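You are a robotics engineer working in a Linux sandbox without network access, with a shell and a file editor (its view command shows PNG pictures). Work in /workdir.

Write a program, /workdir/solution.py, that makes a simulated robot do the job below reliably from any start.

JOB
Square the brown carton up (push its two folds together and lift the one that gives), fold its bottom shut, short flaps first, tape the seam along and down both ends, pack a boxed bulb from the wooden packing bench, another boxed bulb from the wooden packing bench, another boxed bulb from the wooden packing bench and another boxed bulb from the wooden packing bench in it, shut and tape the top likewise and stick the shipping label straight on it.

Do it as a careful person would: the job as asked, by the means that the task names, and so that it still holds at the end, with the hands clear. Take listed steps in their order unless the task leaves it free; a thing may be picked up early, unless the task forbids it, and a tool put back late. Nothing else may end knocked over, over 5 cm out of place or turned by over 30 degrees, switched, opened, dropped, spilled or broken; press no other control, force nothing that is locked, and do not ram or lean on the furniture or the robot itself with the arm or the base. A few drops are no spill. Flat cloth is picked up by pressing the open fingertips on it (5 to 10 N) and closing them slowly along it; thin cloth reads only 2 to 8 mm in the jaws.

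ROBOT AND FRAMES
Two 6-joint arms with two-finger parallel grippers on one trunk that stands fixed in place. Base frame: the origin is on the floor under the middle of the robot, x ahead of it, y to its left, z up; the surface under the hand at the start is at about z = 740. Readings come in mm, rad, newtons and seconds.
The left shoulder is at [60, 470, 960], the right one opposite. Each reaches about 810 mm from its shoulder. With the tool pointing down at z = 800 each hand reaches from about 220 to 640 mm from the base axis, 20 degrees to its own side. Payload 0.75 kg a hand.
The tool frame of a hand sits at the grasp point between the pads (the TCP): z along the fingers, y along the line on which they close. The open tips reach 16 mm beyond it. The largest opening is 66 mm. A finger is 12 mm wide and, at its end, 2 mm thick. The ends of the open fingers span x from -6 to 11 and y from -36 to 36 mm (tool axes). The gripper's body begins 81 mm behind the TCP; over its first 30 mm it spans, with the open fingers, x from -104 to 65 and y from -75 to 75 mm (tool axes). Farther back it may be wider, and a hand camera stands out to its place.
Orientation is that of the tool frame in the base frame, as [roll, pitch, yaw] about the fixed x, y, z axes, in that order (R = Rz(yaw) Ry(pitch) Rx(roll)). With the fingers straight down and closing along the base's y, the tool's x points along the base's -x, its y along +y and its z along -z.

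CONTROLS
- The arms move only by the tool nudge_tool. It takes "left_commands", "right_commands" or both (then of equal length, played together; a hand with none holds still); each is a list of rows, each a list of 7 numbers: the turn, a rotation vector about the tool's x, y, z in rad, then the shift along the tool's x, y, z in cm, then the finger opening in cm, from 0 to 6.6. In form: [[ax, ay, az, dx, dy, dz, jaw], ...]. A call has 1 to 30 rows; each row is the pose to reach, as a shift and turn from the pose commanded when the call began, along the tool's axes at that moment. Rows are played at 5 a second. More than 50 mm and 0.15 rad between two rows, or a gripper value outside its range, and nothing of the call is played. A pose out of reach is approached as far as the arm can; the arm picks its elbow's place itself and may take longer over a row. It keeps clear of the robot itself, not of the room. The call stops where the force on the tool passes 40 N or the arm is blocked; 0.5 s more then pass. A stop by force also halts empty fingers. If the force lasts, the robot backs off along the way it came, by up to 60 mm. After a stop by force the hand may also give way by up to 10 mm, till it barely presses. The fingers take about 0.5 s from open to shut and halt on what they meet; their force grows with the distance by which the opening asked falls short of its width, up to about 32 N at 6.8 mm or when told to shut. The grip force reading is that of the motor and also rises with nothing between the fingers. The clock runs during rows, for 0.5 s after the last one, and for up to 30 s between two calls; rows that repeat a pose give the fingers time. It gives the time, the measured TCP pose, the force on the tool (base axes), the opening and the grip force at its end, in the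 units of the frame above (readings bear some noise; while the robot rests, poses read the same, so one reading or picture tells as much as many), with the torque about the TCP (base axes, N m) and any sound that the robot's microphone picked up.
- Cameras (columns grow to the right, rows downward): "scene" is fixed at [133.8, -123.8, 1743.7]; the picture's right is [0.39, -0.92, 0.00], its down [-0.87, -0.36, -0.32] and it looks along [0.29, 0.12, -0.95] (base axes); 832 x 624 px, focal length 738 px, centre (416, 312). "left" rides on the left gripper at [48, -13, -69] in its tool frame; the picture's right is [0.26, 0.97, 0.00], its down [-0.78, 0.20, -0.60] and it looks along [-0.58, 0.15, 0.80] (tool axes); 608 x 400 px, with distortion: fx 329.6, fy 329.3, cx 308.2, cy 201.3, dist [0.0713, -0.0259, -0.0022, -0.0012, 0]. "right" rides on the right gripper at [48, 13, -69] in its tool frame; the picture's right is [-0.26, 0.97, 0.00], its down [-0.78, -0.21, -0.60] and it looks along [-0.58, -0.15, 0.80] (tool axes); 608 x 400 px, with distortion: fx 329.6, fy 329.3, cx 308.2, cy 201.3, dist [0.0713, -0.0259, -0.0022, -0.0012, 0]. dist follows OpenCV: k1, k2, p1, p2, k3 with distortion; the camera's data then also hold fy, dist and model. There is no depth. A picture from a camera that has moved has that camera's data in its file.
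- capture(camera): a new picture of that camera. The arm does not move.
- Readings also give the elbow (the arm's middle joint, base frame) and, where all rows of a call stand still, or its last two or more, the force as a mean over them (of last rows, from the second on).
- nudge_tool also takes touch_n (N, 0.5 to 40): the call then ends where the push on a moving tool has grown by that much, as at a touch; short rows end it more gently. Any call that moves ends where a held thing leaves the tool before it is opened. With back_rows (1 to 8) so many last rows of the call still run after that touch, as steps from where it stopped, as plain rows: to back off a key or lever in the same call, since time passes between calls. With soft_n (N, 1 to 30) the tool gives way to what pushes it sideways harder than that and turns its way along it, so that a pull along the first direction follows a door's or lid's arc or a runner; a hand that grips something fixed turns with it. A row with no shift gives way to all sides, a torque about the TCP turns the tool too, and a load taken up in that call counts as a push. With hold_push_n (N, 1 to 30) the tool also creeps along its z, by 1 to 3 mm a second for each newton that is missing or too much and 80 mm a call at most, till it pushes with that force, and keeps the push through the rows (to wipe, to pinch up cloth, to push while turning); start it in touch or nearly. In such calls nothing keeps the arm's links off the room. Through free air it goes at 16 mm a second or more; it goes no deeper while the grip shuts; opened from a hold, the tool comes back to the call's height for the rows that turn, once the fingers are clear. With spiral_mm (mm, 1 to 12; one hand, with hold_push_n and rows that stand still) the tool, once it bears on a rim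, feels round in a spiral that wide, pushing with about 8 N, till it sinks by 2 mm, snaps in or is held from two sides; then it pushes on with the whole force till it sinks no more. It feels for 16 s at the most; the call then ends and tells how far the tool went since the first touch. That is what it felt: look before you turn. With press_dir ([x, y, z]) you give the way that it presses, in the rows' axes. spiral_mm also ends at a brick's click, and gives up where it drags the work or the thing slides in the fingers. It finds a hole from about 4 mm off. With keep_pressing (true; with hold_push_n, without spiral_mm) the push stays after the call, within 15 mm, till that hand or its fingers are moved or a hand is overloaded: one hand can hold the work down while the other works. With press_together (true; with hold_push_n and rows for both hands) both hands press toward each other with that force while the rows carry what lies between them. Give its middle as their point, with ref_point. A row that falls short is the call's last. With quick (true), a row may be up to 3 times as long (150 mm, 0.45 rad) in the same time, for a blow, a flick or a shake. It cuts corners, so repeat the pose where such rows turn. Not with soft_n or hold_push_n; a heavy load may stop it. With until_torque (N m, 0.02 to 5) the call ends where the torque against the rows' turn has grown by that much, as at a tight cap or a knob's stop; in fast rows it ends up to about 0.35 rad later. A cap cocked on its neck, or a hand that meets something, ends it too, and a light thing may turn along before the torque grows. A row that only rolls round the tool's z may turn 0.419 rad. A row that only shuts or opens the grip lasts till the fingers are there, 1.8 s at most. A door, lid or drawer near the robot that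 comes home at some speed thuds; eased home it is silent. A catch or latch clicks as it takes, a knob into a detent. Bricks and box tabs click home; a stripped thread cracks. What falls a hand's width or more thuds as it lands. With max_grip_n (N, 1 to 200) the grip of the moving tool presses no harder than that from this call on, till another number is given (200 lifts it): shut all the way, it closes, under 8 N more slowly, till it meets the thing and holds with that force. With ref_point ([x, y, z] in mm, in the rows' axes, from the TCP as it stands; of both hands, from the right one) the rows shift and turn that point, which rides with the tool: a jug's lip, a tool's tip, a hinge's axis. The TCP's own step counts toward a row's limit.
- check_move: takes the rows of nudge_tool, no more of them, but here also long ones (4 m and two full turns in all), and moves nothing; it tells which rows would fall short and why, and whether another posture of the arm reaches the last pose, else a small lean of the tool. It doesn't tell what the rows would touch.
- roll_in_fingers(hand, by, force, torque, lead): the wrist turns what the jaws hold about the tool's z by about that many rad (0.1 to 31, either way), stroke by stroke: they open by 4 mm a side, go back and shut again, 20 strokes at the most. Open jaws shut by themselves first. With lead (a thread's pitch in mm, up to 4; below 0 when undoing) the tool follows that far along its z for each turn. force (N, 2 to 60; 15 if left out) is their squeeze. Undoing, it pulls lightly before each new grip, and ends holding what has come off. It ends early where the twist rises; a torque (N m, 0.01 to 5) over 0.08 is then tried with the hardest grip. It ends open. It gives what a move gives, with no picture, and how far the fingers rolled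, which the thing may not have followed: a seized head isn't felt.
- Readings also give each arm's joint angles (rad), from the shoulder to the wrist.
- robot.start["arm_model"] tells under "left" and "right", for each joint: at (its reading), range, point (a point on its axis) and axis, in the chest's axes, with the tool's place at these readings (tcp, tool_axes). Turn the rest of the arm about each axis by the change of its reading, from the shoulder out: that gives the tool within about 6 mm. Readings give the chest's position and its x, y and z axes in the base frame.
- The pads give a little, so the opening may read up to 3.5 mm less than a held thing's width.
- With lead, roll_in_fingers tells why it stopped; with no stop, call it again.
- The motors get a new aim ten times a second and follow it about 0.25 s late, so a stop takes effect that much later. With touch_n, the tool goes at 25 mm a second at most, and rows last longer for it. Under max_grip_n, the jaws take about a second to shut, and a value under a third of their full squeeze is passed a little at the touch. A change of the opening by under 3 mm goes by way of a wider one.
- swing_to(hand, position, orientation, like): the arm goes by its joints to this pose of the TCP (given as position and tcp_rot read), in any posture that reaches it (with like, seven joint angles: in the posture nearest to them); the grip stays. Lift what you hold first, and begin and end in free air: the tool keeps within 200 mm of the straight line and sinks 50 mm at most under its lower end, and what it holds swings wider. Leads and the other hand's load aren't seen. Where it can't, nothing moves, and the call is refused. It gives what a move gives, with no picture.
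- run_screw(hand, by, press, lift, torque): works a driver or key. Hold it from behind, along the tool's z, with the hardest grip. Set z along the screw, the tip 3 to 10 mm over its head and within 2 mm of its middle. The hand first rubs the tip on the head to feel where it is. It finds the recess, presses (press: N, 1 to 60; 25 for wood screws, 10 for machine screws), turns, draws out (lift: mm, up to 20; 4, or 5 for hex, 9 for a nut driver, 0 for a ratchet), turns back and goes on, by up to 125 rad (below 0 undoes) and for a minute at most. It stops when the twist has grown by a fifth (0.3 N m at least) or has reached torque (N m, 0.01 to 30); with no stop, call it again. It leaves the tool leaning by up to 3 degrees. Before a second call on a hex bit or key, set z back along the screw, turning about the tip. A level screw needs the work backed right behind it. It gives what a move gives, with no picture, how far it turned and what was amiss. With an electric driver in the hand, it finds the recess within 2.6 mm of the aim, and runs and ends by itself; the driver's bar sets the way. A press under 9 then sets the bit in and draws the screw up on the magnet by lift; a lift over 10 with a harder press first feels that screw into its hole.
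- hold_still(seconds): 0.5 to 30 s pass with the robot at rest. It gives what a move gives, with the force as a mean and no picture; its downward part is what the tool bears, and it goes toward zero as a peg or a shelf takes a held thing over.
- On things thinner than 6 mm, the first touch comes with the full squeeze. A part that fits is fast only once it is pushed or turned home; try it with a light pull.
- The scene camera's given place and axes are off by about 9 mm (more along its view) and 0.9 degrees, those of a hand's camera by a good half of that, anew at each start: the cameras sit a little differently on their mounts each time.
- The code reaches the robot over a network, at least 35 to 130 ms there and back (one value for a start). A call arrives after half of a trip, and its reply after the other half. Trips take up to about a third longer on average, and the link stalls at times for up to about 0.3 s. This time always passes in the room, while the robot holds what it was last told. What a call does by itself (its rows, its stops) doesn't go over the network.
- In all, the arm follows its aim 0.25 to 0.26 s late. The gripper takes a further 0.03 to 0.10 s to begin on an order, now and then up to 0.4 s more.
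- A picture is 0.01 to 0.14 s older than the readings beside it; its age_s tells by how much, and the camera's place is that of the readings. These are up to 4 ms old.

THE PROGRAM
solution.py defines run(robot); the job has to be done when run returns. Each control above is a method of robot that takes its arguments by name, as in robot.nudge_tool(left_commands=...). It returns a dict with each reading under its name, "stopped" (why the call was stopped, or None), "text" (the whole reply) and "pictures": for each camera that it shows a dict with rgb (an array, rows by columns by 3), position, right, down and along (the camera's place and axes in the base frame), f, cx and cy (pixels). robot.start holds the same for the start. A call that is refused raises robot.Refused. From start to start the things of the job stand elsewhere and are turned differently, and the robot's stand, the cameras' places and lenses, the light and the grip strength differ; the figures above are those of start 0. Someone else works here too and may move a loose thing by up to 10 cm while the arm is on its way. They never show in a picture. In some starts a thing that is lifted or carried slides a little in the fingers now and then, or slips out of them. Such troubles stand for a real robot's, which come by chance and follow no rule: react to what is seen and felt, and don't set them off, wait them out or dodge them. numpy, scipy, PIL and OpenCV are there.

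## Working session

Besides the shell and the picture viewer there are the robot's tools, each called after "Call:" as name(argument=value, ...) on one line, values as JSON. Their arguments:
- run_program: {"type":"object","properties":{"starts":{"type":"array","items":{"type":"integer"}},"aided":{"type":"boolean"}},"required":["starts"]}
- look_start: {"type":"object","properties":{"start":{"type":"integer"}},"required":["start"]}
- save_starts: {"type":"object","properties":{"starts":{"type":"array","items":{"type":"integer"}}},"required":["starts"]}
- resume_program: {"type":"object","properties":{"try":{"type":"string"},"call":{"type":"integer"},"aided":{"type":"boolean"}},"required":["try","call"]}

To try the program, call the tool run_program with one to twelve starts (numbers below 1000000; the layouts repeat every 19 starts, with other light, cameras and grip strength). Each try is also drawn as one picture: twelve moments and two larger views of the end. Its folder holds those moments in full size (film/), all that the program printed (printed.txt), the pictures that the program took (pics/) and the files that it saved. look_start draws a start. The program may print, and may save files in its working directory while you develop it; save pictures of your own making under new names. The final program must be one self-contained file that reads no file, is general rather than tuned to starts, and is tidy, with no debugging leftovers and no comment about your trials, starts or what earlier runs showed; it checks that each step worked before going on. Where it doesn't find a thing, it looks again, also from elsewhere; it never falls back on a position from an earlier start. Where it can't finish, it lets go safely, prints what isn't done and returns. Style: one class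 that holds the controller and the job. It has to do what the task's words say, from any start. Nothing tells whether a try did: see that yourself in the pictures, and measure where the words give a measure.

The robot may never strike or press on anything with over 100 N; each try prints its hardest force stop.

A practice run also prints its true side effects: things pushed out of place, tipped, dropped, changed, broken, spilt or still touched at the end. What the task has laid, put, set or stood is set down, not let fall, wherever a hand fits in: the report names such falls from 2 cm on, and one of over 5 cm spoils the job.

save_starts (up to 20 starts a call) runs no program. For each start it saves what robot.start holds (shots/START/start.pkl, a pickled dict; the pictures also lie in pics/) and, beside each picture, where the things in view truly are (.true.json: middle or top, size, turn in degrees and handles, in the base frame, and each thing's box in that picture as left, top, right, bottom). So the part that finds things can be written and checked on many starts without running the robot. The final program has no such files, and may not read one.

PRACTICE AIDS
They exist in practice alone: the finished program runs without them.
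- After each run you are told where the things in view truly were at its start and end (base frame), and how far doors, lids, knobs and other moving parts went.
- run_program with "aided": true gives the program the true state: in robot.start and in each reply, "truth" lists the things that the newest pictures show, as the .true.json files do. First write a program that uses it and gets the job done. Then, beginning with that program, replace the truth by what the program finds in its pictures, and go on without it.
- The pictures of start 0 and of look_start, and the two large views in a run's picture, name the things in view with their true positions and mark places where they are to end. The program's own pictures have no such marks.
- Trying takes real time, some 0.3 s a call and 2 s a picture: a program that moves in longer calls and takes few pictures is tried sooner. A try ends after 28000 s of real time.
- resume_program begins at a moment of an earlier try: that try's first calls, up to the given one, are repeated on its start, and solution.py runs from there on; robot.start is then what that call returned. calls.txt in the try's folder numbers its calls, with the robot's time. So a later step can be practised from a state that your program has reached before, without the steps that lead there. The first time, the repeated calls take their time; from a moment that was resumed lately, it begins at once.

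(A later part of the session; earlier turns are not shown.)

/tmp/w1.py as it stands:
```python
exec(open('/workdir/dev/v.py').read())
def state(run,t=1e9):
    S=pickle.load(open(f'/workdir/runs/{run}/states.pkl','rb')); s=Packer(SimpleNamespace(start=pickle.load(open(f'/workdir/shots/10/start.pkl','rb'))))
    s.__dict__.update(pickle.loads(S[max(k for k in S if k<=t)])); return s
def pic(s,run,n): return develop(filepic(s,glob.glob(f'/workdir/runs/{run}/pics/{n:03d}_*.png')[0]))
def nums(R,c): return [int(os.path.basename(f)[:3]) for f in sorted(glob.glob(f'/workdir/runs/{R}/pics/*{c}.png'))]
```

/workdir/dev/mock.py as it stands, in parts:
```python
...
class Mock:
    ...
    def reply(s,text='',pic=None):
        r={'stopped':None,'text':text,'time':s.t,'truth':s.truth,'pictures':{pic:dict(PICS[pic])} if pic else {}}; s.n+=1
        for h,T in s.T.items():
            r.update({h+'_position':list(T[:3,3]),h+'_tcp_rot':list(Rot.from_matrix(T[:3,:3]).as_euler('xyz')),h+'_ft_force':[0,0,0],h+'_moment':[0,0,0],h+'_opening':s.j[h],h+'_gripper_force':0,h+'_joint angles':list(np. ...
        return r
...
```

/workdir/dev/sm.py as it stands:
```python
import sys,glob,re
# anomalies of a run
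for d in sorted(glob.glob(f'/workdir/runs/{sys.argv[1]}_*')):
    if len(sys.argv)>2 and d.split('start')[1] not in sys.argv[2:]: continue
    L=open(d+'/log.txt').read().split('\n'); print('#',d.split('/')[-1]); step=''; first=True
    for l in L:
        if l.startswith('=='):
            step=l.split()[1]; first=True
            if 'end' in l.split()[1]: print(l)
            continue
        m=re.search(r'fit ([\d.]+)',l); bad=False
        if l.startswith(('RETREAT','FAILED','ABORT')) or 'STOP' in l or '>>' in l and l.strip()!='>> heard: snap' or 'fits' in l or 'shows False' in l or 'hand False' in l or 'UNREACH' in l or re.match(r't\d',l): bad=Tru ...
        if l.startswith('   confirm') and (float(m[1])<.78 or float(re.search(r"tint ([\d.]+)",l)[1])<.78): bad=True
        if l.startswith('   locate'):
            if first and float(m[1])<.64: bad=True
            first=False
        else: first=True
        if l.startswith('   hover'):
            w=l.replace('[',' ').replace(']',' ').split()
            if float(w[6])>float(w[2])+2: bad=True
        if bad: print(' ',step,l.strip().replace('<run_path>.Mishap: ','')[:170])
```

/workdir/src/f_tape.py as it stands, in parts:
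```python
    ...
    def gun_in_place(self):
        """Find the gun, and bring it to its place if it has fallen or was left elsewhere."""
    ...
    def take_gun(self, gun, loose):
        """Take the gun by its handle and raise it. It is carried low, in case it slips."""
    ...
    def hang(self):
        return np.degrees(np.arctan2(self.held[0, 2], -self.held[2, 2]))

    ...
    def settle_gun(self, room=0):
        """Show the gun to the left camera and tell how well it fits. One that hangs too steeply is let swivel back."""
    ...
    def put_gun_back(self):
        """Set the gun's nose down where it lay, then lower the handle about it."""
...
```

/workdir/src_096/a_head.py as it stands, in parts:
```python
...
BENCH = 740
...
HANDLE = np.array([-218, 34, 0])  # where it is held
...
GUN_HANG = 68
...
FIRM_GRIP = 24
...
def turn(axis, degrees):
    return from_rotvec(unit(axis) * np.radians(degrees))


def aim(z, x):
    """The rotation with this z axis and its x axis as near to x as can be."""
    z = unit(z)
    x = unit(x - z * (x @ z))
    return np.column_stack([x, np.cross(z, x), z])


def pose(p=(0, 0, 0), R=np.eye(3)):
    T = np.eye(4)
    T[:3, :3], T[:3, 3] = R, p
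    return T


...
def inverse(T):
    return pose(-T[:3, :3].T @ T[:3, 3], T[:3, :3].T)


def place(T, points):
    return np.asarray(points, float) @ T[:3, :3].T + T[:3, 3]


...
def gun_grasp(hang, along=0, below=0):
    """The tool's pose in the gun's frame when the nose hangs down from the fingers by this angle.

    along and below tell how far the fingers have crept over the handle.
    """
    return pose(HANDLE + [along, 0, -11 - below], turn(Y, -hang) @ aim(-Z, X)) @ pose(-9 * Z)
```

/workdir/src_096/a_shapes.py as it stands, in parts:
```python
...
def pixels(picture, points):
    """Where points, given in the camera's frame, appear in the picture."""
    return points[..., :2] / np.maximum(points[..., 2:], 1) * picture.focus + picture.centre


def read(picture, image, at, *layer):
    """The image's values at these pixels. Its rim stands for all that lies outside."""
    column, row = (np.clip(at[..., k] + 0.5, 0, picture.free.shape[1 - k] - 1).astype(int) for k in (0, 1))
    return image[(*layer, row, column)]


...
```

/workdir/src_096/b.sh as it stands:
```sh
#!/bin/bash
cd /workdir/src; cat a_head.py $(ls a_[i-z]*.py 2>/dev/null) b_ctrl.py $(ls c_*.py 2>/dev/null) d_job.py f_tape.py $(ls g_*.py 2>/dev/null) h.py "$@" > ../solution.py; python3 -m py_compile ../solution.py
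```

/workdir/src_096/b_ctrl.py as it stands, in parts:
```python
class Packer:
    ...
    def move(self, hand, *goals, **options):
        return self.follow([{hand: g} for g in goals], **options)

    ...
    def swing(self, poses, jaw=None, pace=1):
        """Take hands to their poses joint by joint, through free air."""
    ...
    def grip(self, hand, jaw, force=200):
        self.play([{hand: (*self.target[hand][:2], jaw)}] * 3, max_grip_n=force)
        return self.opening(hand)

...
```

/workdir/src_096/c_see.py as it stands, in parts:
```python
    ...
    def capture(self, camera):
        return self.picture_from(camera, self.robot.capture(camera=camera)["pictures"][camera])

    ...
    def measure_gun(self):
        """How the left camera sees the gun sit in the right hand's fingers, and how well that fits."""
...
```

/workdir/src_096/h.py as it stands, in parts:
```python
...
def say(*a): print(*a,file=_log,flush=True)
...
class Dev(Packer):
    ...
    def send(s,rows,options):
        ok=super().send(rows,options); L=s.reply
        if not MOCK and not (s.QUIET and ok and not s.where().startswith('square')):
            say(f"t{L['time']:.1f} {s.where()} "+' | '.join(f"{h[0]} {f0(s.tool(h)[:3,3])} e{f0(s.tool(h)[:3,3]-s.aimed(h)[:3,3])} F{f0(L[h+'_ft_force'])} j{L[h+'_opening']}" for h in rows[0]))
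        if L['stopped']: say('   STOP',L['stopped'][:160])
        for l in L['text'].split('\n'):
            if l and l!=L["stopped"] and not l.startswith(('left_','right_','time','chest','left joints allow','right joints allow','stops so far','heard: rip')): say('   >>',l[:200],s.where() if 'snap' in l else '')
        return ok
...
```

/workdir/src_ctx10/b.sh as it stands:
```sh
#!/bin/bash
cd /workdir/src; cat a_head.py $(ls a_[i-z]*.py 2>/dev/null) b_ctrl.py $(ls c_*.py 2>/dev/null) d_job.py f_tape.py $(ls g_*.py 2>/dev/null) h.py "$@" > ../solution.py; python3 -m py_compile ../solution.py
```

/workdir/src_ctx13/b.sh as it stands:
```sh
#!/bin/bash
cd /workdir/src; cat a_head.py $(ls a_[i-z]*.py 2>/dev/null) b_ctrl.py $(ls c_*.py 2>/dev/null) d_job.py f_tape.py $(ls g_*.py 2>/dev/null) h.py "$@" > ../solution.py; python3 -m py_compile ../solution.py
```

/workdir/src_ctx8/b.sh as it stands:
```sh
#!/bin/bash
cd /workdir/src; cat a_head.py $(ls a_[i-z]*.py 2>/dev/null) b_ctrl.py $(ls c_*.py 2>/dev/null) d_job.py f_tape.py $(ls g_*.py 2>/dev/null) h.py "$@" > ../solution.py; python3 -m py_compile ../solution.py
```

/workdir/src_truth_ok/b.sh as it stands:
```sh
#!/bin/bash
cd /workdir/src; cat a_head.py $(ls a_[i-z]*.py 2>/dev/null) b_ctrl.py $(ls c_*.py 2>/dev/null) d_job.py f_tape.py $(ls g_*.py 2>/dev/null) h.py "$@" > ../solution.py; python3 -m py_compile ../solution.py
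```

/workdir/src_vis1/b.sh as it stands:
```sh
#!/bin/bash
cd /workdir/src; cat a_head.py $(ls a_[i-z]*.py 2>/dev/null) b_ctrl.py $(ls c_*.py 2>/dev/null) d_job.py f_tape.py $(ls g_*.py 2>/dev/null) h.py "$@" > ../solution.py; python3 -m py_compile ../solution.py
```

View /tmp/m1.png

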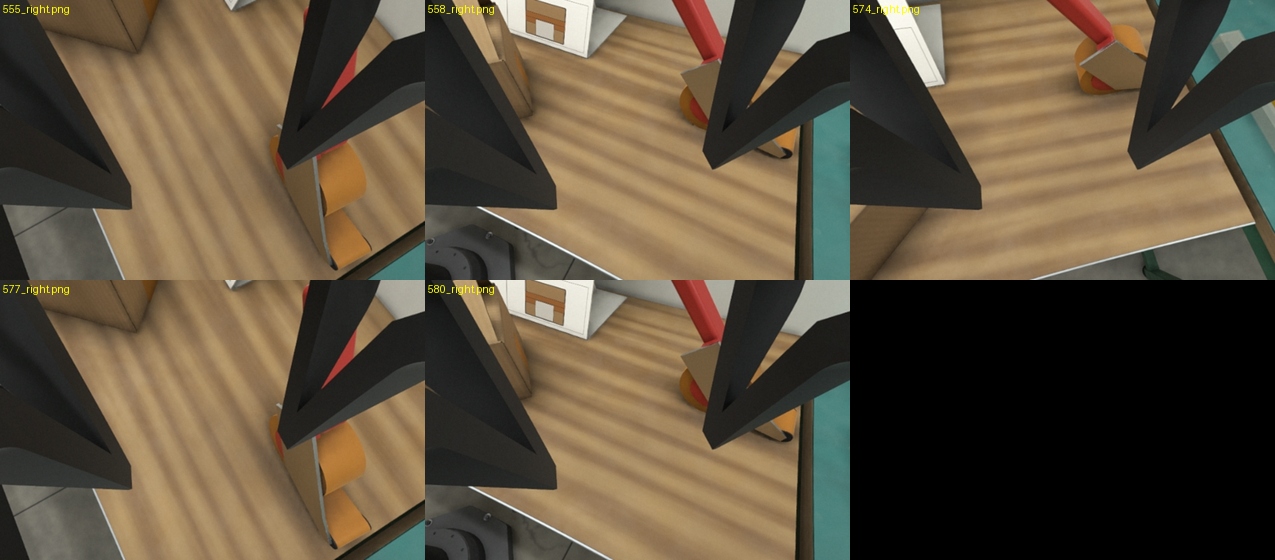

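View /tmp/m2.png

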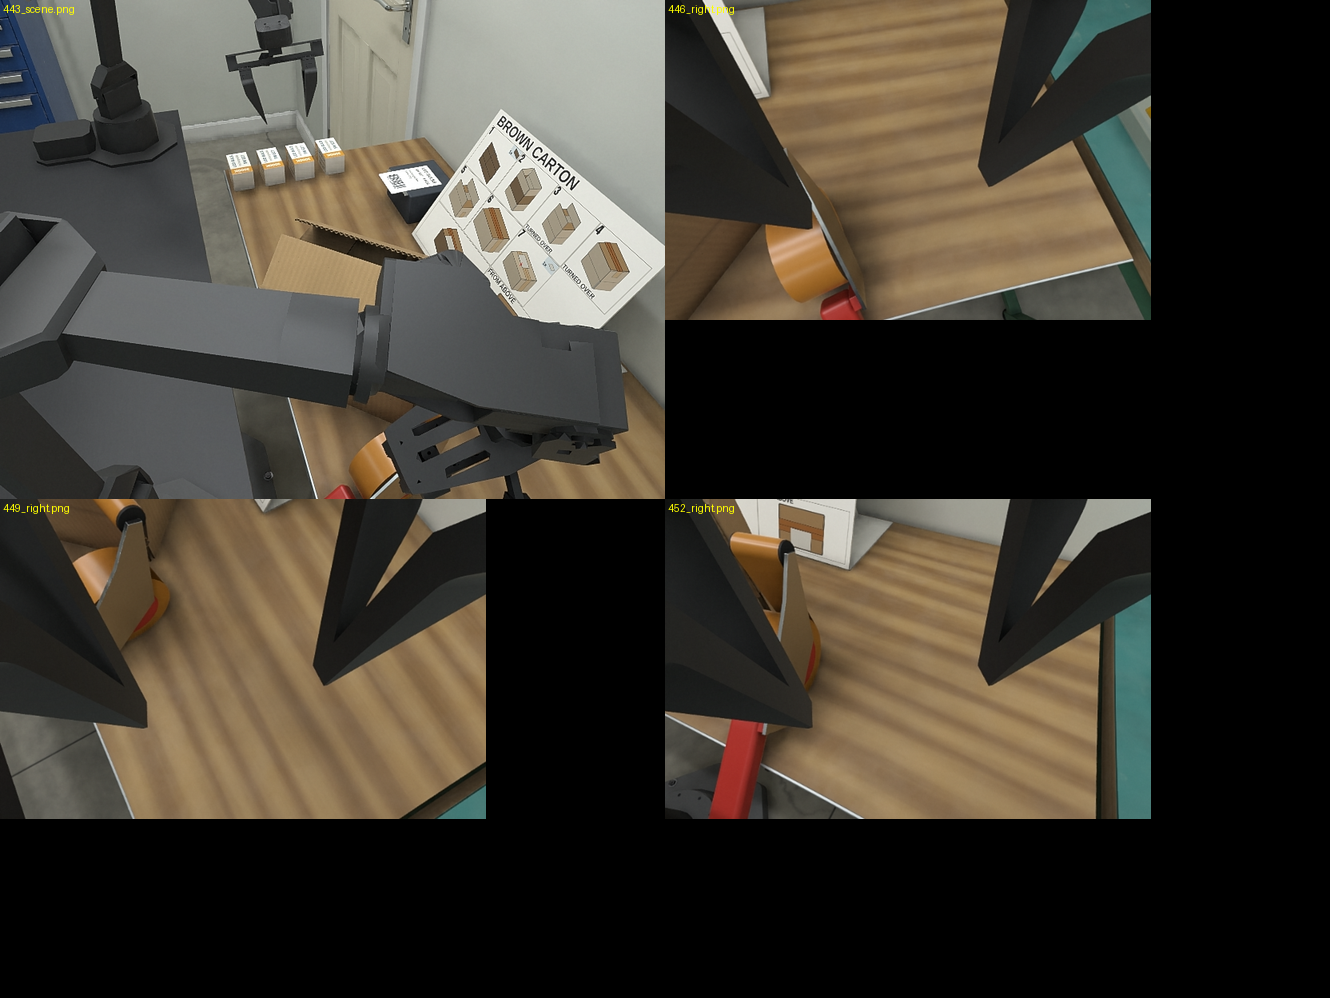

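View /tmp/m3.png

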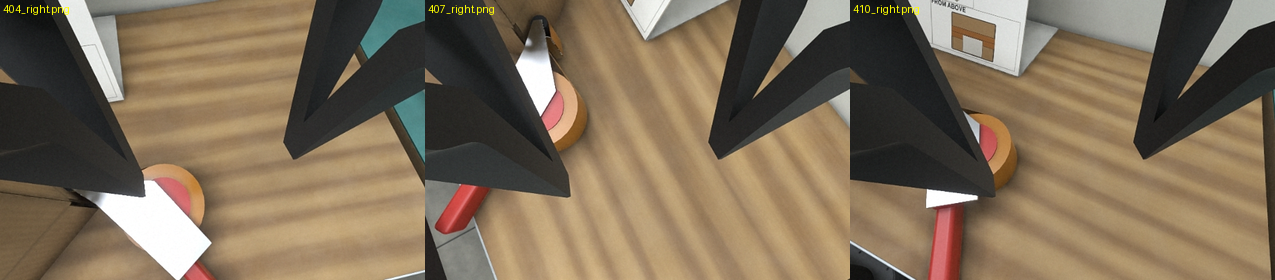

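```bash
cd /workdir; ls runs/096_start50 runs/096_start50/film; python3 dev/sm.py 096 | cut -c1-260 | head -120
```

```text
runs/096_start50:
calls.txt
film
film.png
log.txt
pics
printed.txt
solution.py
states.pkl

runs/096_start50/film:
00_0s.png
01_100s.png
02_274s.png
03_488s.png
04_729s.png
05_853s.png
06_1066s.png
07_1115s.png
08_1203s.png
09_1284s.png
10_1443s.png
11_1592s.png
# 096_start46
  0 fits [97 92 87 96 95 97 94]
  5 t240.1 square:1154 l [399 117 842] e[0 1 -1] F[1 0 1] j0.0 | r [414 -337 846] e[-1 1 0] F[0 0 2] j0.0
  5 t243.3 square:1156 l [400 116 764] e[1 1 -1] F[-2 2 2] j0.0 | r [414 -337 768] e[-2 1 0] F[1 0 1] j0.0
  5 t244.5 square:1157 l [400 114 752] e[0 1 -1] F[-3 2 3] j0.0 | r [412 -336 757] e[-3 0 0] F[-4 -2 8] j0.0
  5 t245.5 square:1159 l [399 107 752] e[-1 0 -1] F[-2 2 1] j0.0 | r [413 -336 757] e[-3 -6 0] F[-10 -8 13] j0.0
  5 t246.9 square:1162 l [394 104 754] e[-5 -8 1] F[-2 1 1] j0.0 | r [397 -317 757] e[-2 8 0] F[4 0 -1] j0.0
  5 t248.5 square:1164 l [399 122 752] e[0 0 2] F[-3 4 6] j0.0 | r [397 -330 756] e[-2 4 2] F[-4 0 14] j0.0
  5 t249.3 square:1166 l [398 122 752] e[-1 1 -1] F[2 0 -1] j0.0 | r [396 -331 757] e[-3 3 0] F[1 2 -2] j0.0
  5 t255.9 square:1169 l [397 100 754] e[-2 -4 3] F[-2 12 4] j0.0 | r [400 -301 820] e[1 -2 -5] F[0 -10 0] j0.0
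  5 t256.7 square:1169 l [397 100 754] e[-2 -5 3] F[-3 11 5] j0.0 | r [399 -299 824] e[0 0 -1] F[1 -8 -1] j0.0
  5 t262.1 square:1173 l [399 101 753] e[0 -4 1] F[-2 9 0] j0.0 | r [394 -149 916] e[-2 7 4] F[-3 -9 11] j0.0
  5 t263.3 square:1174 l [402 104 752] e[3 0 0] F[0 3 0] j0.0 | r [395 -144 916] e[-2 6 3] F[-3 -4 16] j0.0
  5 t265.9 square:1175 l [399 206 882] e[0 2 -1] F[2 -2 -2] j0.0
  5 t268.9 square:1176 r [388 -48 867] e[-8 5 -8] F[-2 -5 0] j0.0
  5 t276.7 square:1179 r [396 -212 899] e[-1 -2 -4] F[2 3 -1] j0.0
  5 t277.8 square:1180 r [397 -271 950] e[0 0 -2] F[2 2 -1] j0.0
  10 >> heard: snap, rip run_tape:1539
  10 >> heard: snap withdraw_gun:1550
  22 >> heard: snap run_tape:1540
== end 1397.2
# 096_start47
  0 fits [98 100 97 96 96 96 98]
  4 RETREAT the bulb is not in the fingers ['set_aside:1067', 'pick_bulb:1947', 'pick_bulb:1034', 'check_bulb:1043']
  5 t270.0 square:1154 l [347 116 843] e[0 1 0] F[1 -1 1] j0.0 | r [425 -331 847] e[0 -1 1] F[-2 0 0] j0.0
  5 t273.1 square:1156 l [348 117 766] e[1 2 1] F[-2 1 2] j0.0 | r [424 -331 769] e[-2 0 0] F[1 -1 1] j0.0
  5 t274.3 square:1157 l [348 115 752] e[1 2 -1] F[-1 1 2] j0.0 | r [422 -330 756] e[-3 -1 -1] F[-2 -1 5] j0.0
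  5 t275.3 square:1159 l [347 108 752] e[-1 1 -1] F[-2 2 2] j0.0 | r [422 -330 756] e[-2 -7 -1] F[-6 -6 8] j0.0
  5 t277.4 square:1162 l [370 105 755] e[-6 -7 2] F[-2 0 2] j0.0 | r [373 -318 758] e[-3 7 1] F[2 1 -2] j0.0
  5 t279.0 square:1164 l [376 122 752] e[0 1 1] F[-2 3 4] j0.0 | r [375 -335 756] e[0 -1 2] F[-2 -1 13] j0.0
  5 t280.1 square:1166 l [375 122 752] e[0 1 -1] F[2 -2 -3] j0.0 | r [373 -335 756] e[-2 -2 0] F[2 1 -1] j0.0
  5 t286.7 square:1169 l [375 101 754] e[0 -3 3] F[-2 11 5] j0.0 | r [376 -302 821] e[1 -2 -4] F[0 -10 0] j0.0
  5 t287.4 square:1169 l [375 101 754] e[0 -3 3] F[-3 11 4] j0.0 | r [376 -301 824] e[0 0 -1] F[1 -9 0] j0.0
  5 t292.9 square:1173 l [383 107 752] e[8 3 1] F[0 13 0] j0.0 | r [365 -146 915] e[-8 9 3] F[-7 -11 16] j0.0
  5 t294.2 square:1174 l [386 110 752] e[11 6 0] F[0 3 1] j0.0 | r [365 -142 915] e[-7 8 3] F[-6 -8 18] j0.0
  5 t296.7 square:1175 l [376 205 883] e[1 1 0] F[3 -2 -2] j0.0
  5 t299.8 square:1176 r [363 -48 867] e[-9 4 -8] F[-2 -5 1] j0.0
  5 t307.5 square:1179 r [372 -212 900] e[-2 -1 -2] F[2 2 -1] j0.0
  5 t308.6 square:1180 r [374 -272 951] e[1 -1 -1] F[2 2 -1] j0.0
  10 >> heard: snap, rip run_tape:1539
  10 >> heard: snap run_tape:1540
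  22 >> heard: snap, rip run_tape:1517
  22 >> heard: snap, rip, rip run_tape:1518
  22 >> heard: snap run_tape:1540
== end 1443.2
# 096_start48
  0 fits [98 99 100 97 95 95 95]
  5 t233.2 square:1154 l [387 112 841] e[-1 0 -2] F[1 0 2] j0.0 | r [387 -341 846] e[0 0 -1] F[-3 -1 0] j0.0
  5 t236.4 square:1156 l [386 110 765] e[-2 -2 0] F[-2 2 2] j0.0 | r [387 -341 768] e[1 0 -1] F[1 0 1] j0.0
  5 t237.7 square:1157 l [386 109 753] e[-2 -1 0] F[-2 2 2] j0.0 | r [387 -339 756] e[1 0 0] F[0 -1 1] j0.0
  5 t238.7 square:1159 l [388 105 754] e[0 1 1] F[-1 2 1] j0.0 | r [387 -338 756] e[0 -5 -1] F[-4 -3 6] j0.0
  5 t240.2 square:1162 l [352 105 753] e[-5 -7 0] F[2 -1 -2] j0.0 | r [355 -319 757] e[-2 6 0] F[3 1 -1] j0.0
  5 t241.8 square:1164 l [356 120 753] e[-1 -1 2] F[-2 3 7] j0.0 | r [357 -334 755] e[0 0 1] F[-1 0 8] j0.0
  5 t242.7 square:1166 l [356 121 753] e[-2 0 -1] F[2 -2 -2] j0.0 | r [354 -336 756] e[-3 -3 -2] F[1 1 -2] j0.0
  5 t249.3 square:1169 l [356 98 755] e[-2 -6 3] F[-2 9 2] j0.0 | r [359 -304 821] e[2 -2 -4] F[-1 -9 0] j0.0
  5 t250.1 square:1169 l [356 98 755] e[-2 -6 3] F[-2 9 4] j0.0 | r [358 -302 824] e[1 -1 -1] F[1 -9 -1] j0.0
  5 t255.5 square:1173 l [357 100 754] e[0 -4 1] F[0 10 -1] j0.0 | r [356 -152 917] e[2 4 4] F[-2 -9 13] j0.0
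  5 t256.6 square:1174 l [359 102 753] e[2 -2 0] F[0 1 3] j0.0 | r [359 -149 916] e[4 1 4] F[2 -7 16] j0.0
  5 t259.3 square:1175 l [357 204 881] e[-1 0 -2] F[2 -2 -1] j0.0
  5 t262.2 square:1176 r [350 -53 870] e[-4 -1 -5] F[-3 -9 4] j0.0
  5 t269.9 square:1179 r [354 -212 899] e[-1 -2 -4] F[3 3 -1] j0.0
  5 t271.1 square:1180 r [356 -272 950] e[0 -1 -2] F[2 2 0] j0.0
  10 >> heard: snap run_tape:1540
  18 RETREAT the bulb is not in the fingers ['pack_bulb:1084', 'pick_bulb:1947', 'pick_bulb:1034', 'check_bulb:1043']
  22 >> heard: snap run_tape:1540
== end 1435.0
# 096_start49
  0 fits [98 100 82 95 98 94 96]
  1 confirm bulb_ (334 241 11) d [5.6 1.3] -2.2 fit 0.32 31 tint 0.11 [32 35 38]
  1 RETREAT it is not where it was ['set_aside:1067', 'pick_bulb:1947', 'pick_bulb:1029', 'confirm:1901', 'confirm:867']
  5 t274.3 square:1154 l [366 113 842] e[0 1 -1] F[1 0 1] j0.0 | r [441 -334 846] e[0 0 0] F[-1 0 0] j0.0
  5 t277.7 square:1156 l [368 114 765] e[1 1 1] F[-2 1 1] j0.0 | r [440 -334 769] e[-1 0 0] F[1 1 1] j0.0
  5 t279.0 square:1157 l [367 112 753] e[0 1 0] F[-2 0 1] j0.0 | r [439 -332 756] e[-2 0 -1] F[-1 -1 1] j0.0
  5 t280.0 square:1159 l [367 104 753] e[-1 0 0] F[-2 1 1] j0.0 | r [439 -331 756] e[-1 -5 -1] F[-2 -3 5] j0.0
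  5 t280.9 square:1159 l [368 103 753] e[0 0 0] F[-1 2 1] j0.0 | r [439 -330 756] e[0 -6 -1] F[-4 -4 5] j0.0
  5 t283.1 square:1162 l [388 102 755] e[-6 -8 2] F[-3 2 1] j0.0 | r [390 -315 756] e[-3 7 0] F[2 1 -2] j0.0
  5 t284.9 square:1164 l [391 120 752] e[-2 1 1] F[-3 2 5] j0.0 | r [392 -332 756] e[-1 0 1] F[-2 1 9] j0.0
  5 t285.8 square:1166 l [391 120 752] e[-2 1 -1] F[2 -2 -2] j0.0 | r [390 -333 756] e[-3 -1 -1] F[0 0 -2] j0.0
  5 t292.7 square:1169 l [396 102 754] e[3 -2 3] F[-2 11 3] j0.0 | r [394 -299 820] e[1 -3 -5] F[0 -11 0] j0.0
  5 t293.6 square:1169 l [396 102 754] e[3 -2 3] F[-1 10 2] j0.0 | r [394 -297 824] e[1 -1 -1] F[1 -9 0] j0.0
  5 t299.1 square:1173 l [395 101 753] e[2 -3 1] F[-1 11 0] j0.0 | r [388 -148 916] e[-3 7 4] F[-3 -9 14] j0.0
  5 t300.3 square:1174 l [396 105 752] e[3 0 0] F[-1 2 1] j0.0 | r [388 -144 916] e[-3 6 4] F[-2 -6 17] j0.0
  5 t303.0 square:1175 l [392 205 881] e[-1 0 -2] F[2 -2 -2] j0.0
  5 t306.0 square:1176 r [382 -48 867] e[-9 4 -8] F[-2 -4 1] j0.0
  5 t313.9 square:1179 r [390 -212 898] e[-1 -1 -4] F[2 2 -1] j0.0
  5 t315.2 square:1180 r [391 -271 950] e[0 0 -2] F[3 2 -1] j0.0
  10 >> heard: snap run_tape:1540
  22 >> heard: snap, rip, snap run_tape:1540
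== end 1542.3
# 096_start50
  0 fits [96 100 80 94 97 95 93]
  5 t254.7 square:1154 l [396 92 843] e[0 1 0] F[0 0 1] j0.0 | r [416 -362 845] e[-2 0 -2] F[0 0 0] j0.0
  5 t257.9 square:1156 l [397 91 767] e[1 0 2] F[-2 1 1] j0.0 | r [417 -361 768] e[-1 1 -1] F[0 0 1] j0.0
  5 t259.1 square:1157 l [398 90 754] e[2 1 1] F[-2 2 2] j0.0 | r [418 -361 756] e[0 -1 -1] F[0 0 1] j0.0
  5 t260.0 square:1159 l [398 84 754] e[1 1 1] F[-3 4 3] j0.0 | r [417 -355 755] e[0 -1 -1] F[0 -1 2] j0.0
  5 t260.8 square:1159 l [399 83 754] e[2 2 1] F[-2 3 4] j0.0 | r [417 -352 756] e[0 0 -1] F[-2 0 1] j0.0
  5 t261.6 square:1159 l [399 81 754] e[2 2 1] F[-3 2 4] j0.0 | r [418 -350 756] e[1 0 0] F[-2 0 1] j0.0
  5 t262.3 square:1159 l [400 79 754] e[3 3 1] F[-3 4 4] j0.0 | r [419 -346 756] e[1 1 -1] F[-2 -1 1] j0.0
  5 t263.1 square:1159 l [400 77 754] e[3 2 1] F[-2 2 2] j0.0 | r [419 -345 756] e[1 1 -1] F[-1 -2 1] j0.0
  5 t263.9 square:1159 l [399 74 754] e[2 1 1] F[-3 3 2] j0.0 | r [420 -344 756] e[2 0 0] F[-2 -1 2] j0.0
  5 t265.2 square:1162 l [395 79 754] e[0 -4 1] F[3 -1 2] j0.0 | r [395 -337 755] e[0 -3 -2] F[2 -5 -2] j0.0
  5 t266.9 square:1164 l [392 87 753] e[-4 -5 3] F[-4 2 7] j0.0 | r [395 -344 755] e[-1 -1 0] F[-1 0 7] j0.0
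  5 t267.9 square:1166 l [391 88 754] e[-4 -3 -1] F[2 -3 -2] j0.0 | r [392 -345 757] e[-3 -1 -2] F[1 0 -2] j0.0
  5 t274.2 square:1169 l [397 83 756] e[2 -2 3] F[-4 14 6] j0.0 | r [396 -317 824] e[1 -3 -1] F[0 -10 0] j0.0
  5 t279.8 square:1173 l [396 81 754] e[0 -3 2] F[-1 10 0] j0.0 | r [390 -168 916] e[-2 7 4] F[-2 -10 13] j0.0
  5 t281.0 square:1174 l [398 84 754] e[2 -1 0] F[-2 4 2] j0.0 | r [390 -165 916] e[-2 5 4] F[-3 -7 19] j0.0
  5 t283.6 square:1175 l [395 185 880] e[0 0 -3] F[3 -2 -3] j0.0
  5 t286.5 square:1176 r [385 -72 869] e[-7 0 -6] F[-3 -6 2] j0.0
  5 t294.2 square:1179 r [392 -233 899] e[-2 -3 -4] F[1 2 0] j0.0
  5 t295.4 square:1180 r [392 -292 952] e[-2 -1 -1] F[3 3 0] j0.0
  10 t519.9 take_gun:1395 r [423 -638 853] e[-135 14 -115] F[0 -1 0] j0.0
  10 STOP stopped in row 11 (right hand): the held thing left the tool; the commanded pose is now the measured one
  10 RETREAT the arm was stopped ['tape:1578', 'fetch_gun:1428', 'take_gun:1395', 'move:1940', 'move:623', 'follow:620', 'play:1855', 'play:597']
  10 >> shift gun (625 -689 -4) 1.0
  10 >> heard: snap run_tape:1538
  10 >> heard: snap run_tape:1540
  18 t1038.8 pick_bulb:1038 l [513 305 854] e[2 1 -2] F[-2 0 0] j29.4
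  18 STOP stopped in row 4 (left hand): the held thing left the tool; the commanded pose is now the measured one
  18 RETREAT the arm was stopped ['pack_bulb:1084', 'pick_bulb:1947', 'pick_bulb:1038', 'move:1940', 'move:623', 'follow:620', 'play:1855', 'play:597']
  18 RETREAT the bulb is not in the fingers ['pack_bulb:1084', 'pick_bulb:1947', 'pick_bulb:1034', 'check_bulb:1043']
```

```bash
cd /workdir; sed -i "s/ and not s.where().startswith('square'))/)/" src/h.py; grep -n "QUIET and" src/h.py; python3 - <<'E'
from PIL import Image
ims=[Image.open(f'/workdir/runs/096_start{k}/film.png') for k in (46,47,48,49,50,54)]
print(ims[0].size)
W,H=ims[0].size
E
```

```text
88:        if not MOCK and not (s.QUIET and ok):
(1280, 1000)
```

View /workdir/runs/096_start50/film.png

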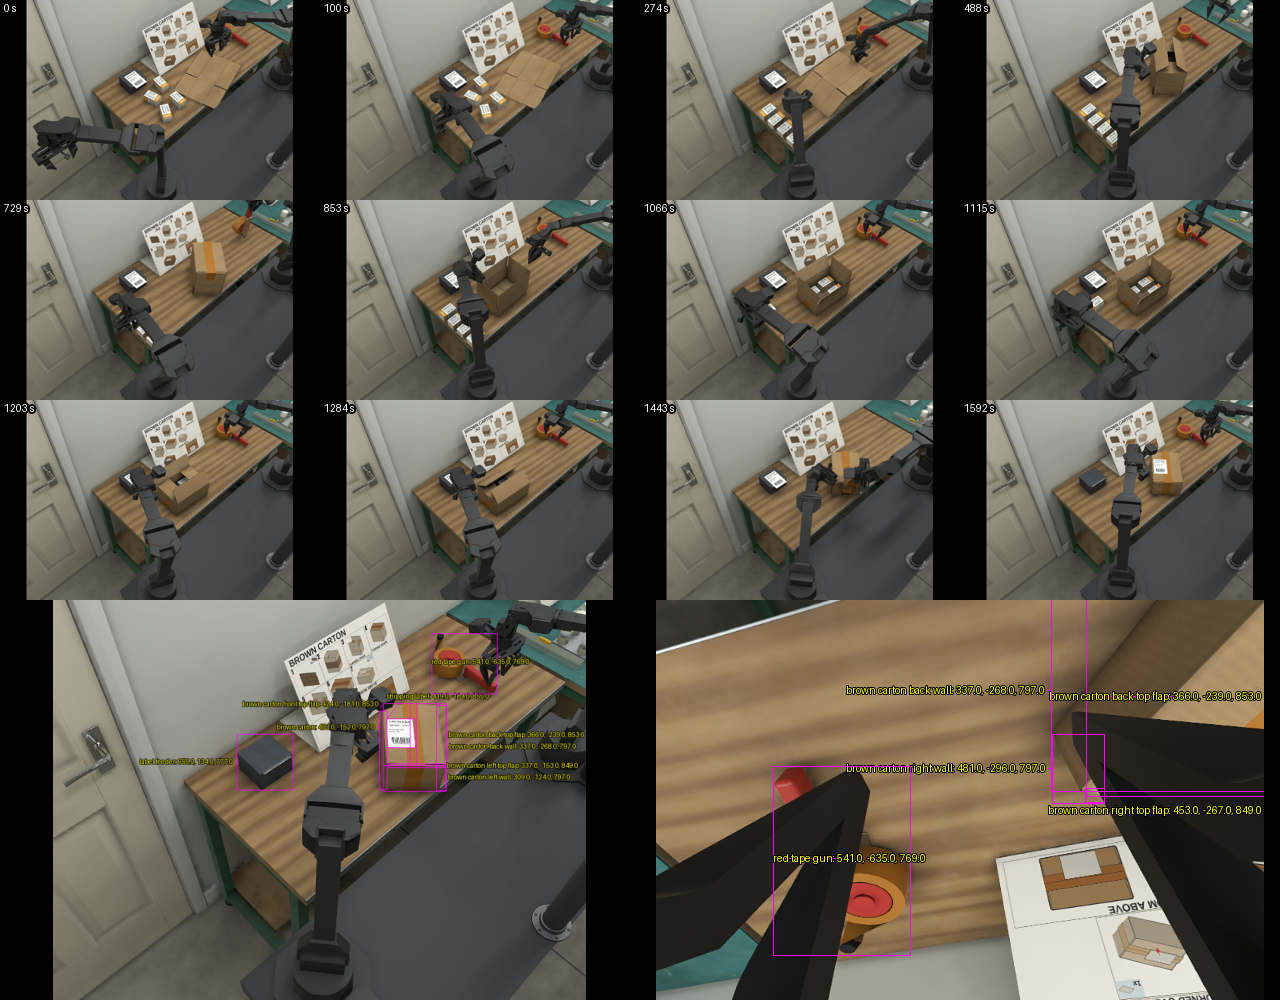

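```bash
cd /workdir; python3 - <<'E'
from PIL import Image
import glob,os
out=Image.new('RGB',(6*250,2*250))
import json,numpy as np
for i,k in enumerate((46,47,48,49,50,54)):
    fs=sorted(glob.glob(f'runs/096_start{k}/pics/*.png'),key=lambda f:int(os.path.basename(f).split('_')[0]))
    print(k,[os.path.basename(f) for f in fs[-12:]])
E
cat src/g_label.py
```

```text
46 ['584_left.png', '587_left.png', '610_right.png', '620_left.png', '621_right.png', '622_scene.png', '625_left.png', '634_scene.png', '668_left.png', '669_right.png', '670_scene.png', '673_right.png']
47 ['606_left.png', '609_left.png', '632_right.png', '646_left.png', '647_right.png', '648_scene.png', '651_left.png', '660_scene.png', '694_left.png', '695_right.png', '696_scene.png', '699_right.png']
48 ['593_left.png', '596_left.png', '620_right.png', '632_left.png', '633_right.png', '634_scene.png', '637_left.png', '646_scene.png', '680_left.png', '681_right.png', '682_scene.png', '685_right.png']
49 ['620_left.png', '623_left.png', '646_right.png', '658_left.png', '659_right.png', '660_scene.png', '663_left.png', '672_scene.png', '706_left.png', '707_right.png', '708_scene.png', '711_right.png']
50 ['675_left.png', '678_left.png', '701_right.png', '715_left.png', '716_right.png', '717_scene.png', '720_left.png', '729_scene.png', '763_left.png', '764_right.png', '765_scene.png', '768_right.png']
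54 ['649_left.png', '652_left.png', '676_right.png', '690_left.png', '691_right.png', '692_scene.png', '695_left.png', '704_scene.png', '738_left.png', '739_right.png', '740_scene.png', '743_right.png']

    # ------------------------------------------------------------------ the label

    def on_label(self, label, along=0, up=0, jaw=None):
        """The left hand's goal with the label's near end between its fingertips."""
        R = turn(Z, self.label_twist) @ aim(X * cos(LABEL_PITCH) - Z * sin(LABEL_PITCH), Y)
        return goal(label @ tips_at([LABEL_PINCH - LABEL[0] + along, 0, up], R), jaw=jaw)

    def take_label(self):
        """Lift the label's free end with one finger, pinch it and peel it off the feeder."""
        if self.again:
            self.label = pose_of(self.find([thing(label_shape, self.label)], ["left"]))
        for self.label_twist in (0, -8, -16):
            if solve("left", self.on_label(self.label, 5)[0], 0.12) is not None:
                break
        self.swing({"left": self.on_label(self.label, -45, 50)[0]}, OPEN)
        self.label = self.confirm(thing(label_shape, self.label, KNOWN), "left")
        self.move("left", self.on_label(self.label, -25, jaw=30), self.on_label(self.label), speed=50)
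        self.move("left", self.on_label(self.label, 0, 2, 14), self.on_label(self.label, 2, 12, 8), speed=15)
        self.grip("left", 0)
        self.move("left", self.on_label(self.label, 12, 52), speed=30)
        self.move("left", self.on_label(self.label, 5, 130), speed=70)
        self.has_label = True
        self.move("left", shifted(self.aimed("left"), [420 - self.aimed("left")[0, 3], 0, 30]), speed=120)

    def label_spot(self):
        """On one long flap, overlapping the tape and reading along it."""
        return self.carton @ flat(LABEL_ACROSS, 0, TOP, -90)

    def stick_label(self):
        """Lay the label on a flap, far end first; hold it there while the fingers leave; press it on."""
        def pressing(x, y, up=0, force=0):
            return self.on_top(LABEL_ACROSS + x, y, 200, -1, up, force)

        def press(x, y):
            self.move("right", pressing(x, y, 14), speed=90)
            self.press_down("right", partial(pressing, x, y), 12)

        label = self.label_spot()
        self.swing({"left": self.on_label(label, 30, 125)[0], "right": pressing(-120, -90, 60)[0]})
        self.unmoved()
        self.move("left", self.on_label(label, 31, 80), speed=60)
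        self.move("left", self.on_label(label, 30, 68), speed=15)
        self.move("left", *[self.on_label(label, 100 * (1 - cos(a)) + 2, 100 * sin(a)) for a in (35, 25, 15, 8)], speed=25)
        press(0, -19)
        self.has_label = False
        self.grip("left", 14)
        self.move("left", self.on_label(label, -25, 22), speed=20)
        self.move("left", self.on_label(label, -70, 70), speed=80)
        self.park("left")
        spots = (0, -19), (22, -14), (22, 20), (-26, 12), (-26, -22), (0, 17)
        for last, spot in zip(spots, spots[1:]):
            self.move("right", pressing(*last, 14), speed=60)
            press(*spot)
        self.move("right", pressing(*spots[-1], 70), speed=80)
```

```bash
cd /workdir; python3 - <<'E'
exec(open('/tmp/w1.py').read())
tiles=[]
for k,n in ((46,668),(47,694),(48,680),(49,706),(50,763),(54,738)):
    R=f'096_start{k}'; s=state(R); row=[]
    for m in (n,n+1):
        p=pic(s,R,m); c=pixels(p,place(inverse(p.pose),place(s.carton,[0,0,40]))).astype(int)
        im=np.pad(p.rgb,((200,200),(200,200),(0,0)))[c[1]+200-105:c[1]+200+105,c[0]+200-105:c[0]+200+105]
        row.append(im)
    tiles.append(np.hstack(row))
im=np.vstack([np.hstack(tiles[:2]),np.hstack(tiles[2:4]),np.hstack(tiles[4:])])
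cv2.imwrite('/tmp/m.png',cv2.resize(im,None,fx=1.5,fy=1.5)[...,::-1])
E
```

```text
(no output)
```

View /tmp/m.png

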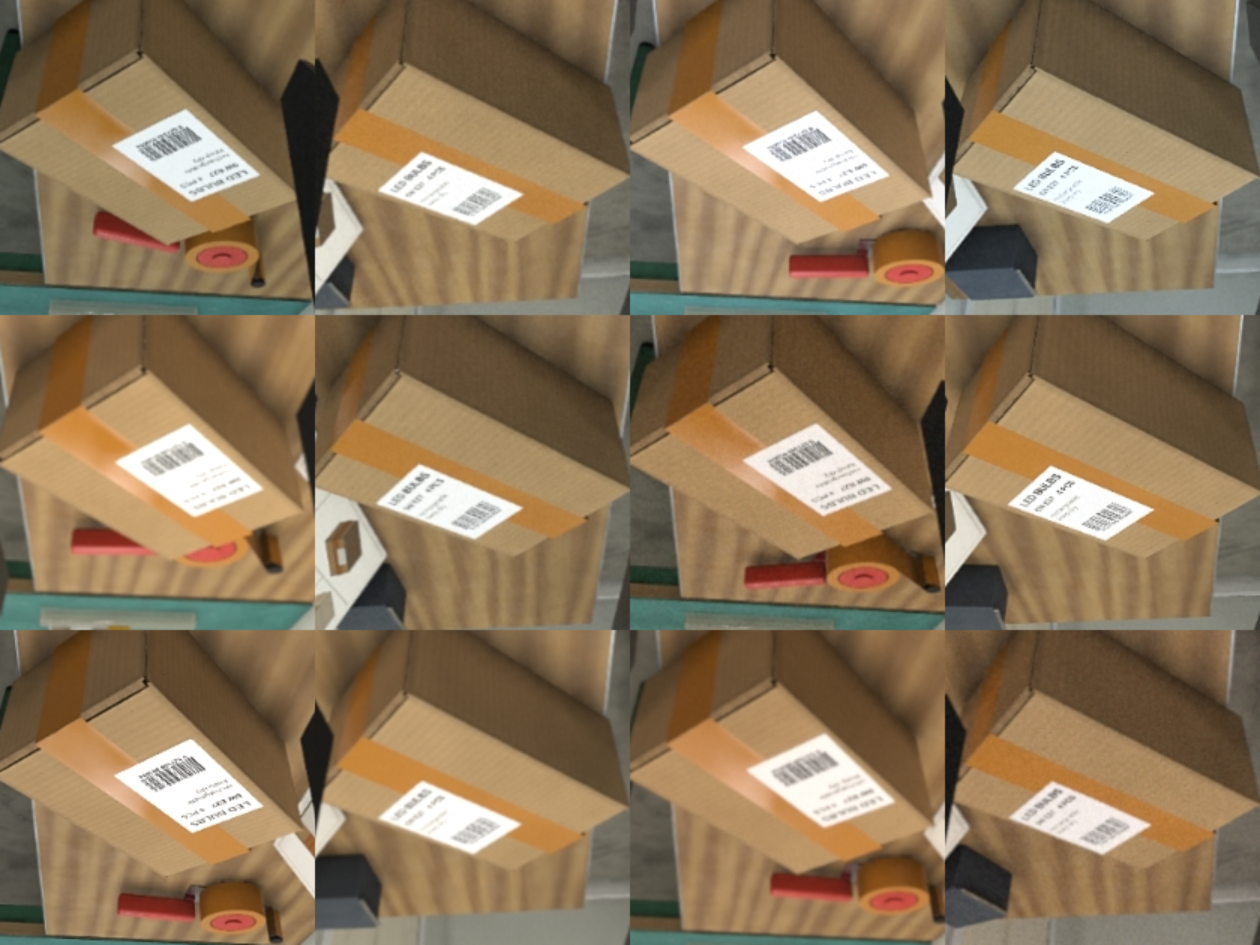

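```bash
cd /workdir/src; cat > t3.py <<'E'
RESUME='096_start53'; UNTIL=99; MAXRETREAT=9
def go(s):
    s.capture('scene')
    shown = pose([s.near_edge + 190, -520, BENCH + 50], aim(turn(Z, -25) @ -X, -Z))
    def at(h,tilt):
        return shown@pose(HANDLE,turn(Z,tilt))@pose(-HANDLE)@gun_grasp(h)
    def meas(tag):
        s.swing({'right':shown@gun_grasp(GUN_HANG)},pace=.7); s.capture('left'); say(' -',tag); s.held,fit=s.measure_gun()
    for tilt,first,force in ((0,None,9),(-8,None,9),(-8,45,9),(-14,45,9),(-8,45,5)):
        say('== variant',tilt,first,force,round(s.reply['time']))
        s.take_gun(s.gun_in_place(),9); s.settle_gun()
        if s.hang()<62:
            s.swing({'right':at(first or s.hang(),tilt)},pace=.7)
            s.grip('right',0,force)
            s.move('right',at(82,tilt),speed=80,spin=.4)
            s.grip('right',0,FIRM_GRIP)
            meas('after')
        s.put_gun_back()
    old=gun_grasp.__defaults__
    for along in (-15,-15,12):
        say('== along',along,round(s.reply['time']))
        HANDLE[0]+=along
        s.take_gun(s.gun_in_place(),9); s.settle_gun(); s.put_gun_back()
        HANDLE[0]-=along
E
./b.sh t3.py
```

```text
(no output)
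```

Call:
resume_program(try="096_start53", call=232, aided=true)

```text
start 53: the program ran to its end; ended at 835 s after 171 calls; force stops 0; side effects: none; picture: runs/097_start53/film.png
truly, at the start (base frame, mm): brown carton middle [390.0, -140.0, 742.0], turned -90.0 degrees; boxed bulb middle [435.0, 164.0, 764.0], turned 5.0 degrees; brown carton inside top [340.0, -140.0, 823.0], turned -90.0 degrees; boxed bulb middle [450.0, 67.0, 764.0], turned -64.0 degrees; boxed bulb middle [309.0, 165.0, 764.0], turned -4.0 degrees; boxed bulb middle [303.0, 70.0, 764.0], turned 3.0 degrees; shipping label middle [575.0, 115.0, 815.0], turned -90.0 degrees; brown carton left bottom flap middle [298.0, -100.0, 748.0], turned to 0.0 degrees (shut 90.0, open 0.0); brown carton front bottom flap middle [294.0, -140.0, 742.0], turned to 0.0 degrees (shut 90.0, open 0.0); brown carton left wall middle [390.0, -100.0, 748.0], turned to 2.0 degrees (shut 90.0, open 0.0); brown carton back bottom flap middle [294.0, -300.0, 751.0], turned to 0.0 degrees (shut 90.0, open 0.0); brown carton left top flap middle [482.0, -100.0, 748.0], turned to 0.0 degrees (shut 90.0, open 0.0); brown carton front top flap middle [486.0, -140.0, 742.0], turned to 0.0 degrees (shut 90.0, open 0.0); brown carton back wall middle [390.0, -300.0, 751.0], turned to 178.0 degrees (shut 90.0, open 0.0); label feeder middle [601.0, 115.0, 777.0], turned -90.0 degrees; brown carton right bottom flap middle [298.0, -340.0, 745.0], turned to -0.0 degrees (shut 90.0, open 0.0)
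truly, at the end (base frame, mm): brown carton middle [298.0, 9.0, 876.0], turned -90.0 degrees; boxed bulb middle [279.0, 341.0, 764.0], turned 90.0 degrees; boxed bulb middle [353.0, 337.0, 764.0], turned -90.0 degrees; shipping label middle [575.0, 115.0, 815.0], turned -90.0 degrees; red tape gun middle [330.0, -540.0, 769.0], turned -6.0 degrees; brown carton right bottom flap middle [380.0, -73.0, 930.0], turned to 87.3 degrees (shut 90.0, open 0.0); brown carton right wall middle [380.0, -113.0, 876.0], turned to 89.8 degrees (shut 90.0, open 0.0); brown carton front bottom flap middle [330.0, 9.0, 958.0], turned to 50.7 degrees (shut 90.0, open 0.0); brown carton back bottom flap middle [431.0, 8.0, 958.0], turned to 50.7 degrees (shut 90.0, open 0.0); brown carton right top flap middle [380.0, -113.0, 784.0], turned to -0.0 degrees (shut 90.0, open 0.0); brown carton left bottom flap middle [380.0, 90.0, 930.0], turned to 87.3 degrees (shut 90.0, open 0.0); brown carton back wall middle [462.0, 8.0, 876.0], turned to 90.2 degrees (shut 90.0, open 0.0); brown carton front top flap middle [299.0, 9.0, 780.0], turned to 1.4 degrees (shut 90.0, open 0.0); clear fuse cover middle [365.0, -930.0, 760.0], turned 0.0 degrees
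truly, parts that move: brown carton left bottom flap turns from 90 (shut) to 0 (open) degrees: 0 at the start, 0 to 96.1 on the way, 87.3 at the end; brown carton front bottom flap turns from 90 (shut) to 0 (open) degrees: 0 at the start, 0 to 90.3 on the way, 50.7 at the end; brown carton left wall turns from 90 (shut) to 0 (open) degrees: 2 at the start, 2 to 132.2 on the way, 89.8 at the end; brown carton back bottom flap turns from 90 (shut) to 0 (open) degrees: 0 at the start, 0 to 90.3 on the way, 50.7 at the end; brown carton left top flap turns from 90 (shut) to 0 (open) degrees: 0 at the start, 0 to 0 on the way, 0 at the end; brown carton front top flap turns from 90 (shut) to 0 (open) degrees: 0 at the start, 0 to 1.9 on the way, 1.4 at the end; brown carton back wall turns from 90 (shut) to 0 (open) degrees: 178 at the start, 47.8 to 178 on the way, 90.2 at the end; brown carton right bottom flap turns from 90 (shut) to 0 (open) degrees: -0 at the start, -0 to 95.8 on the way, 87.3 at the end
ABORT Mishap('the arm was stopped')
```

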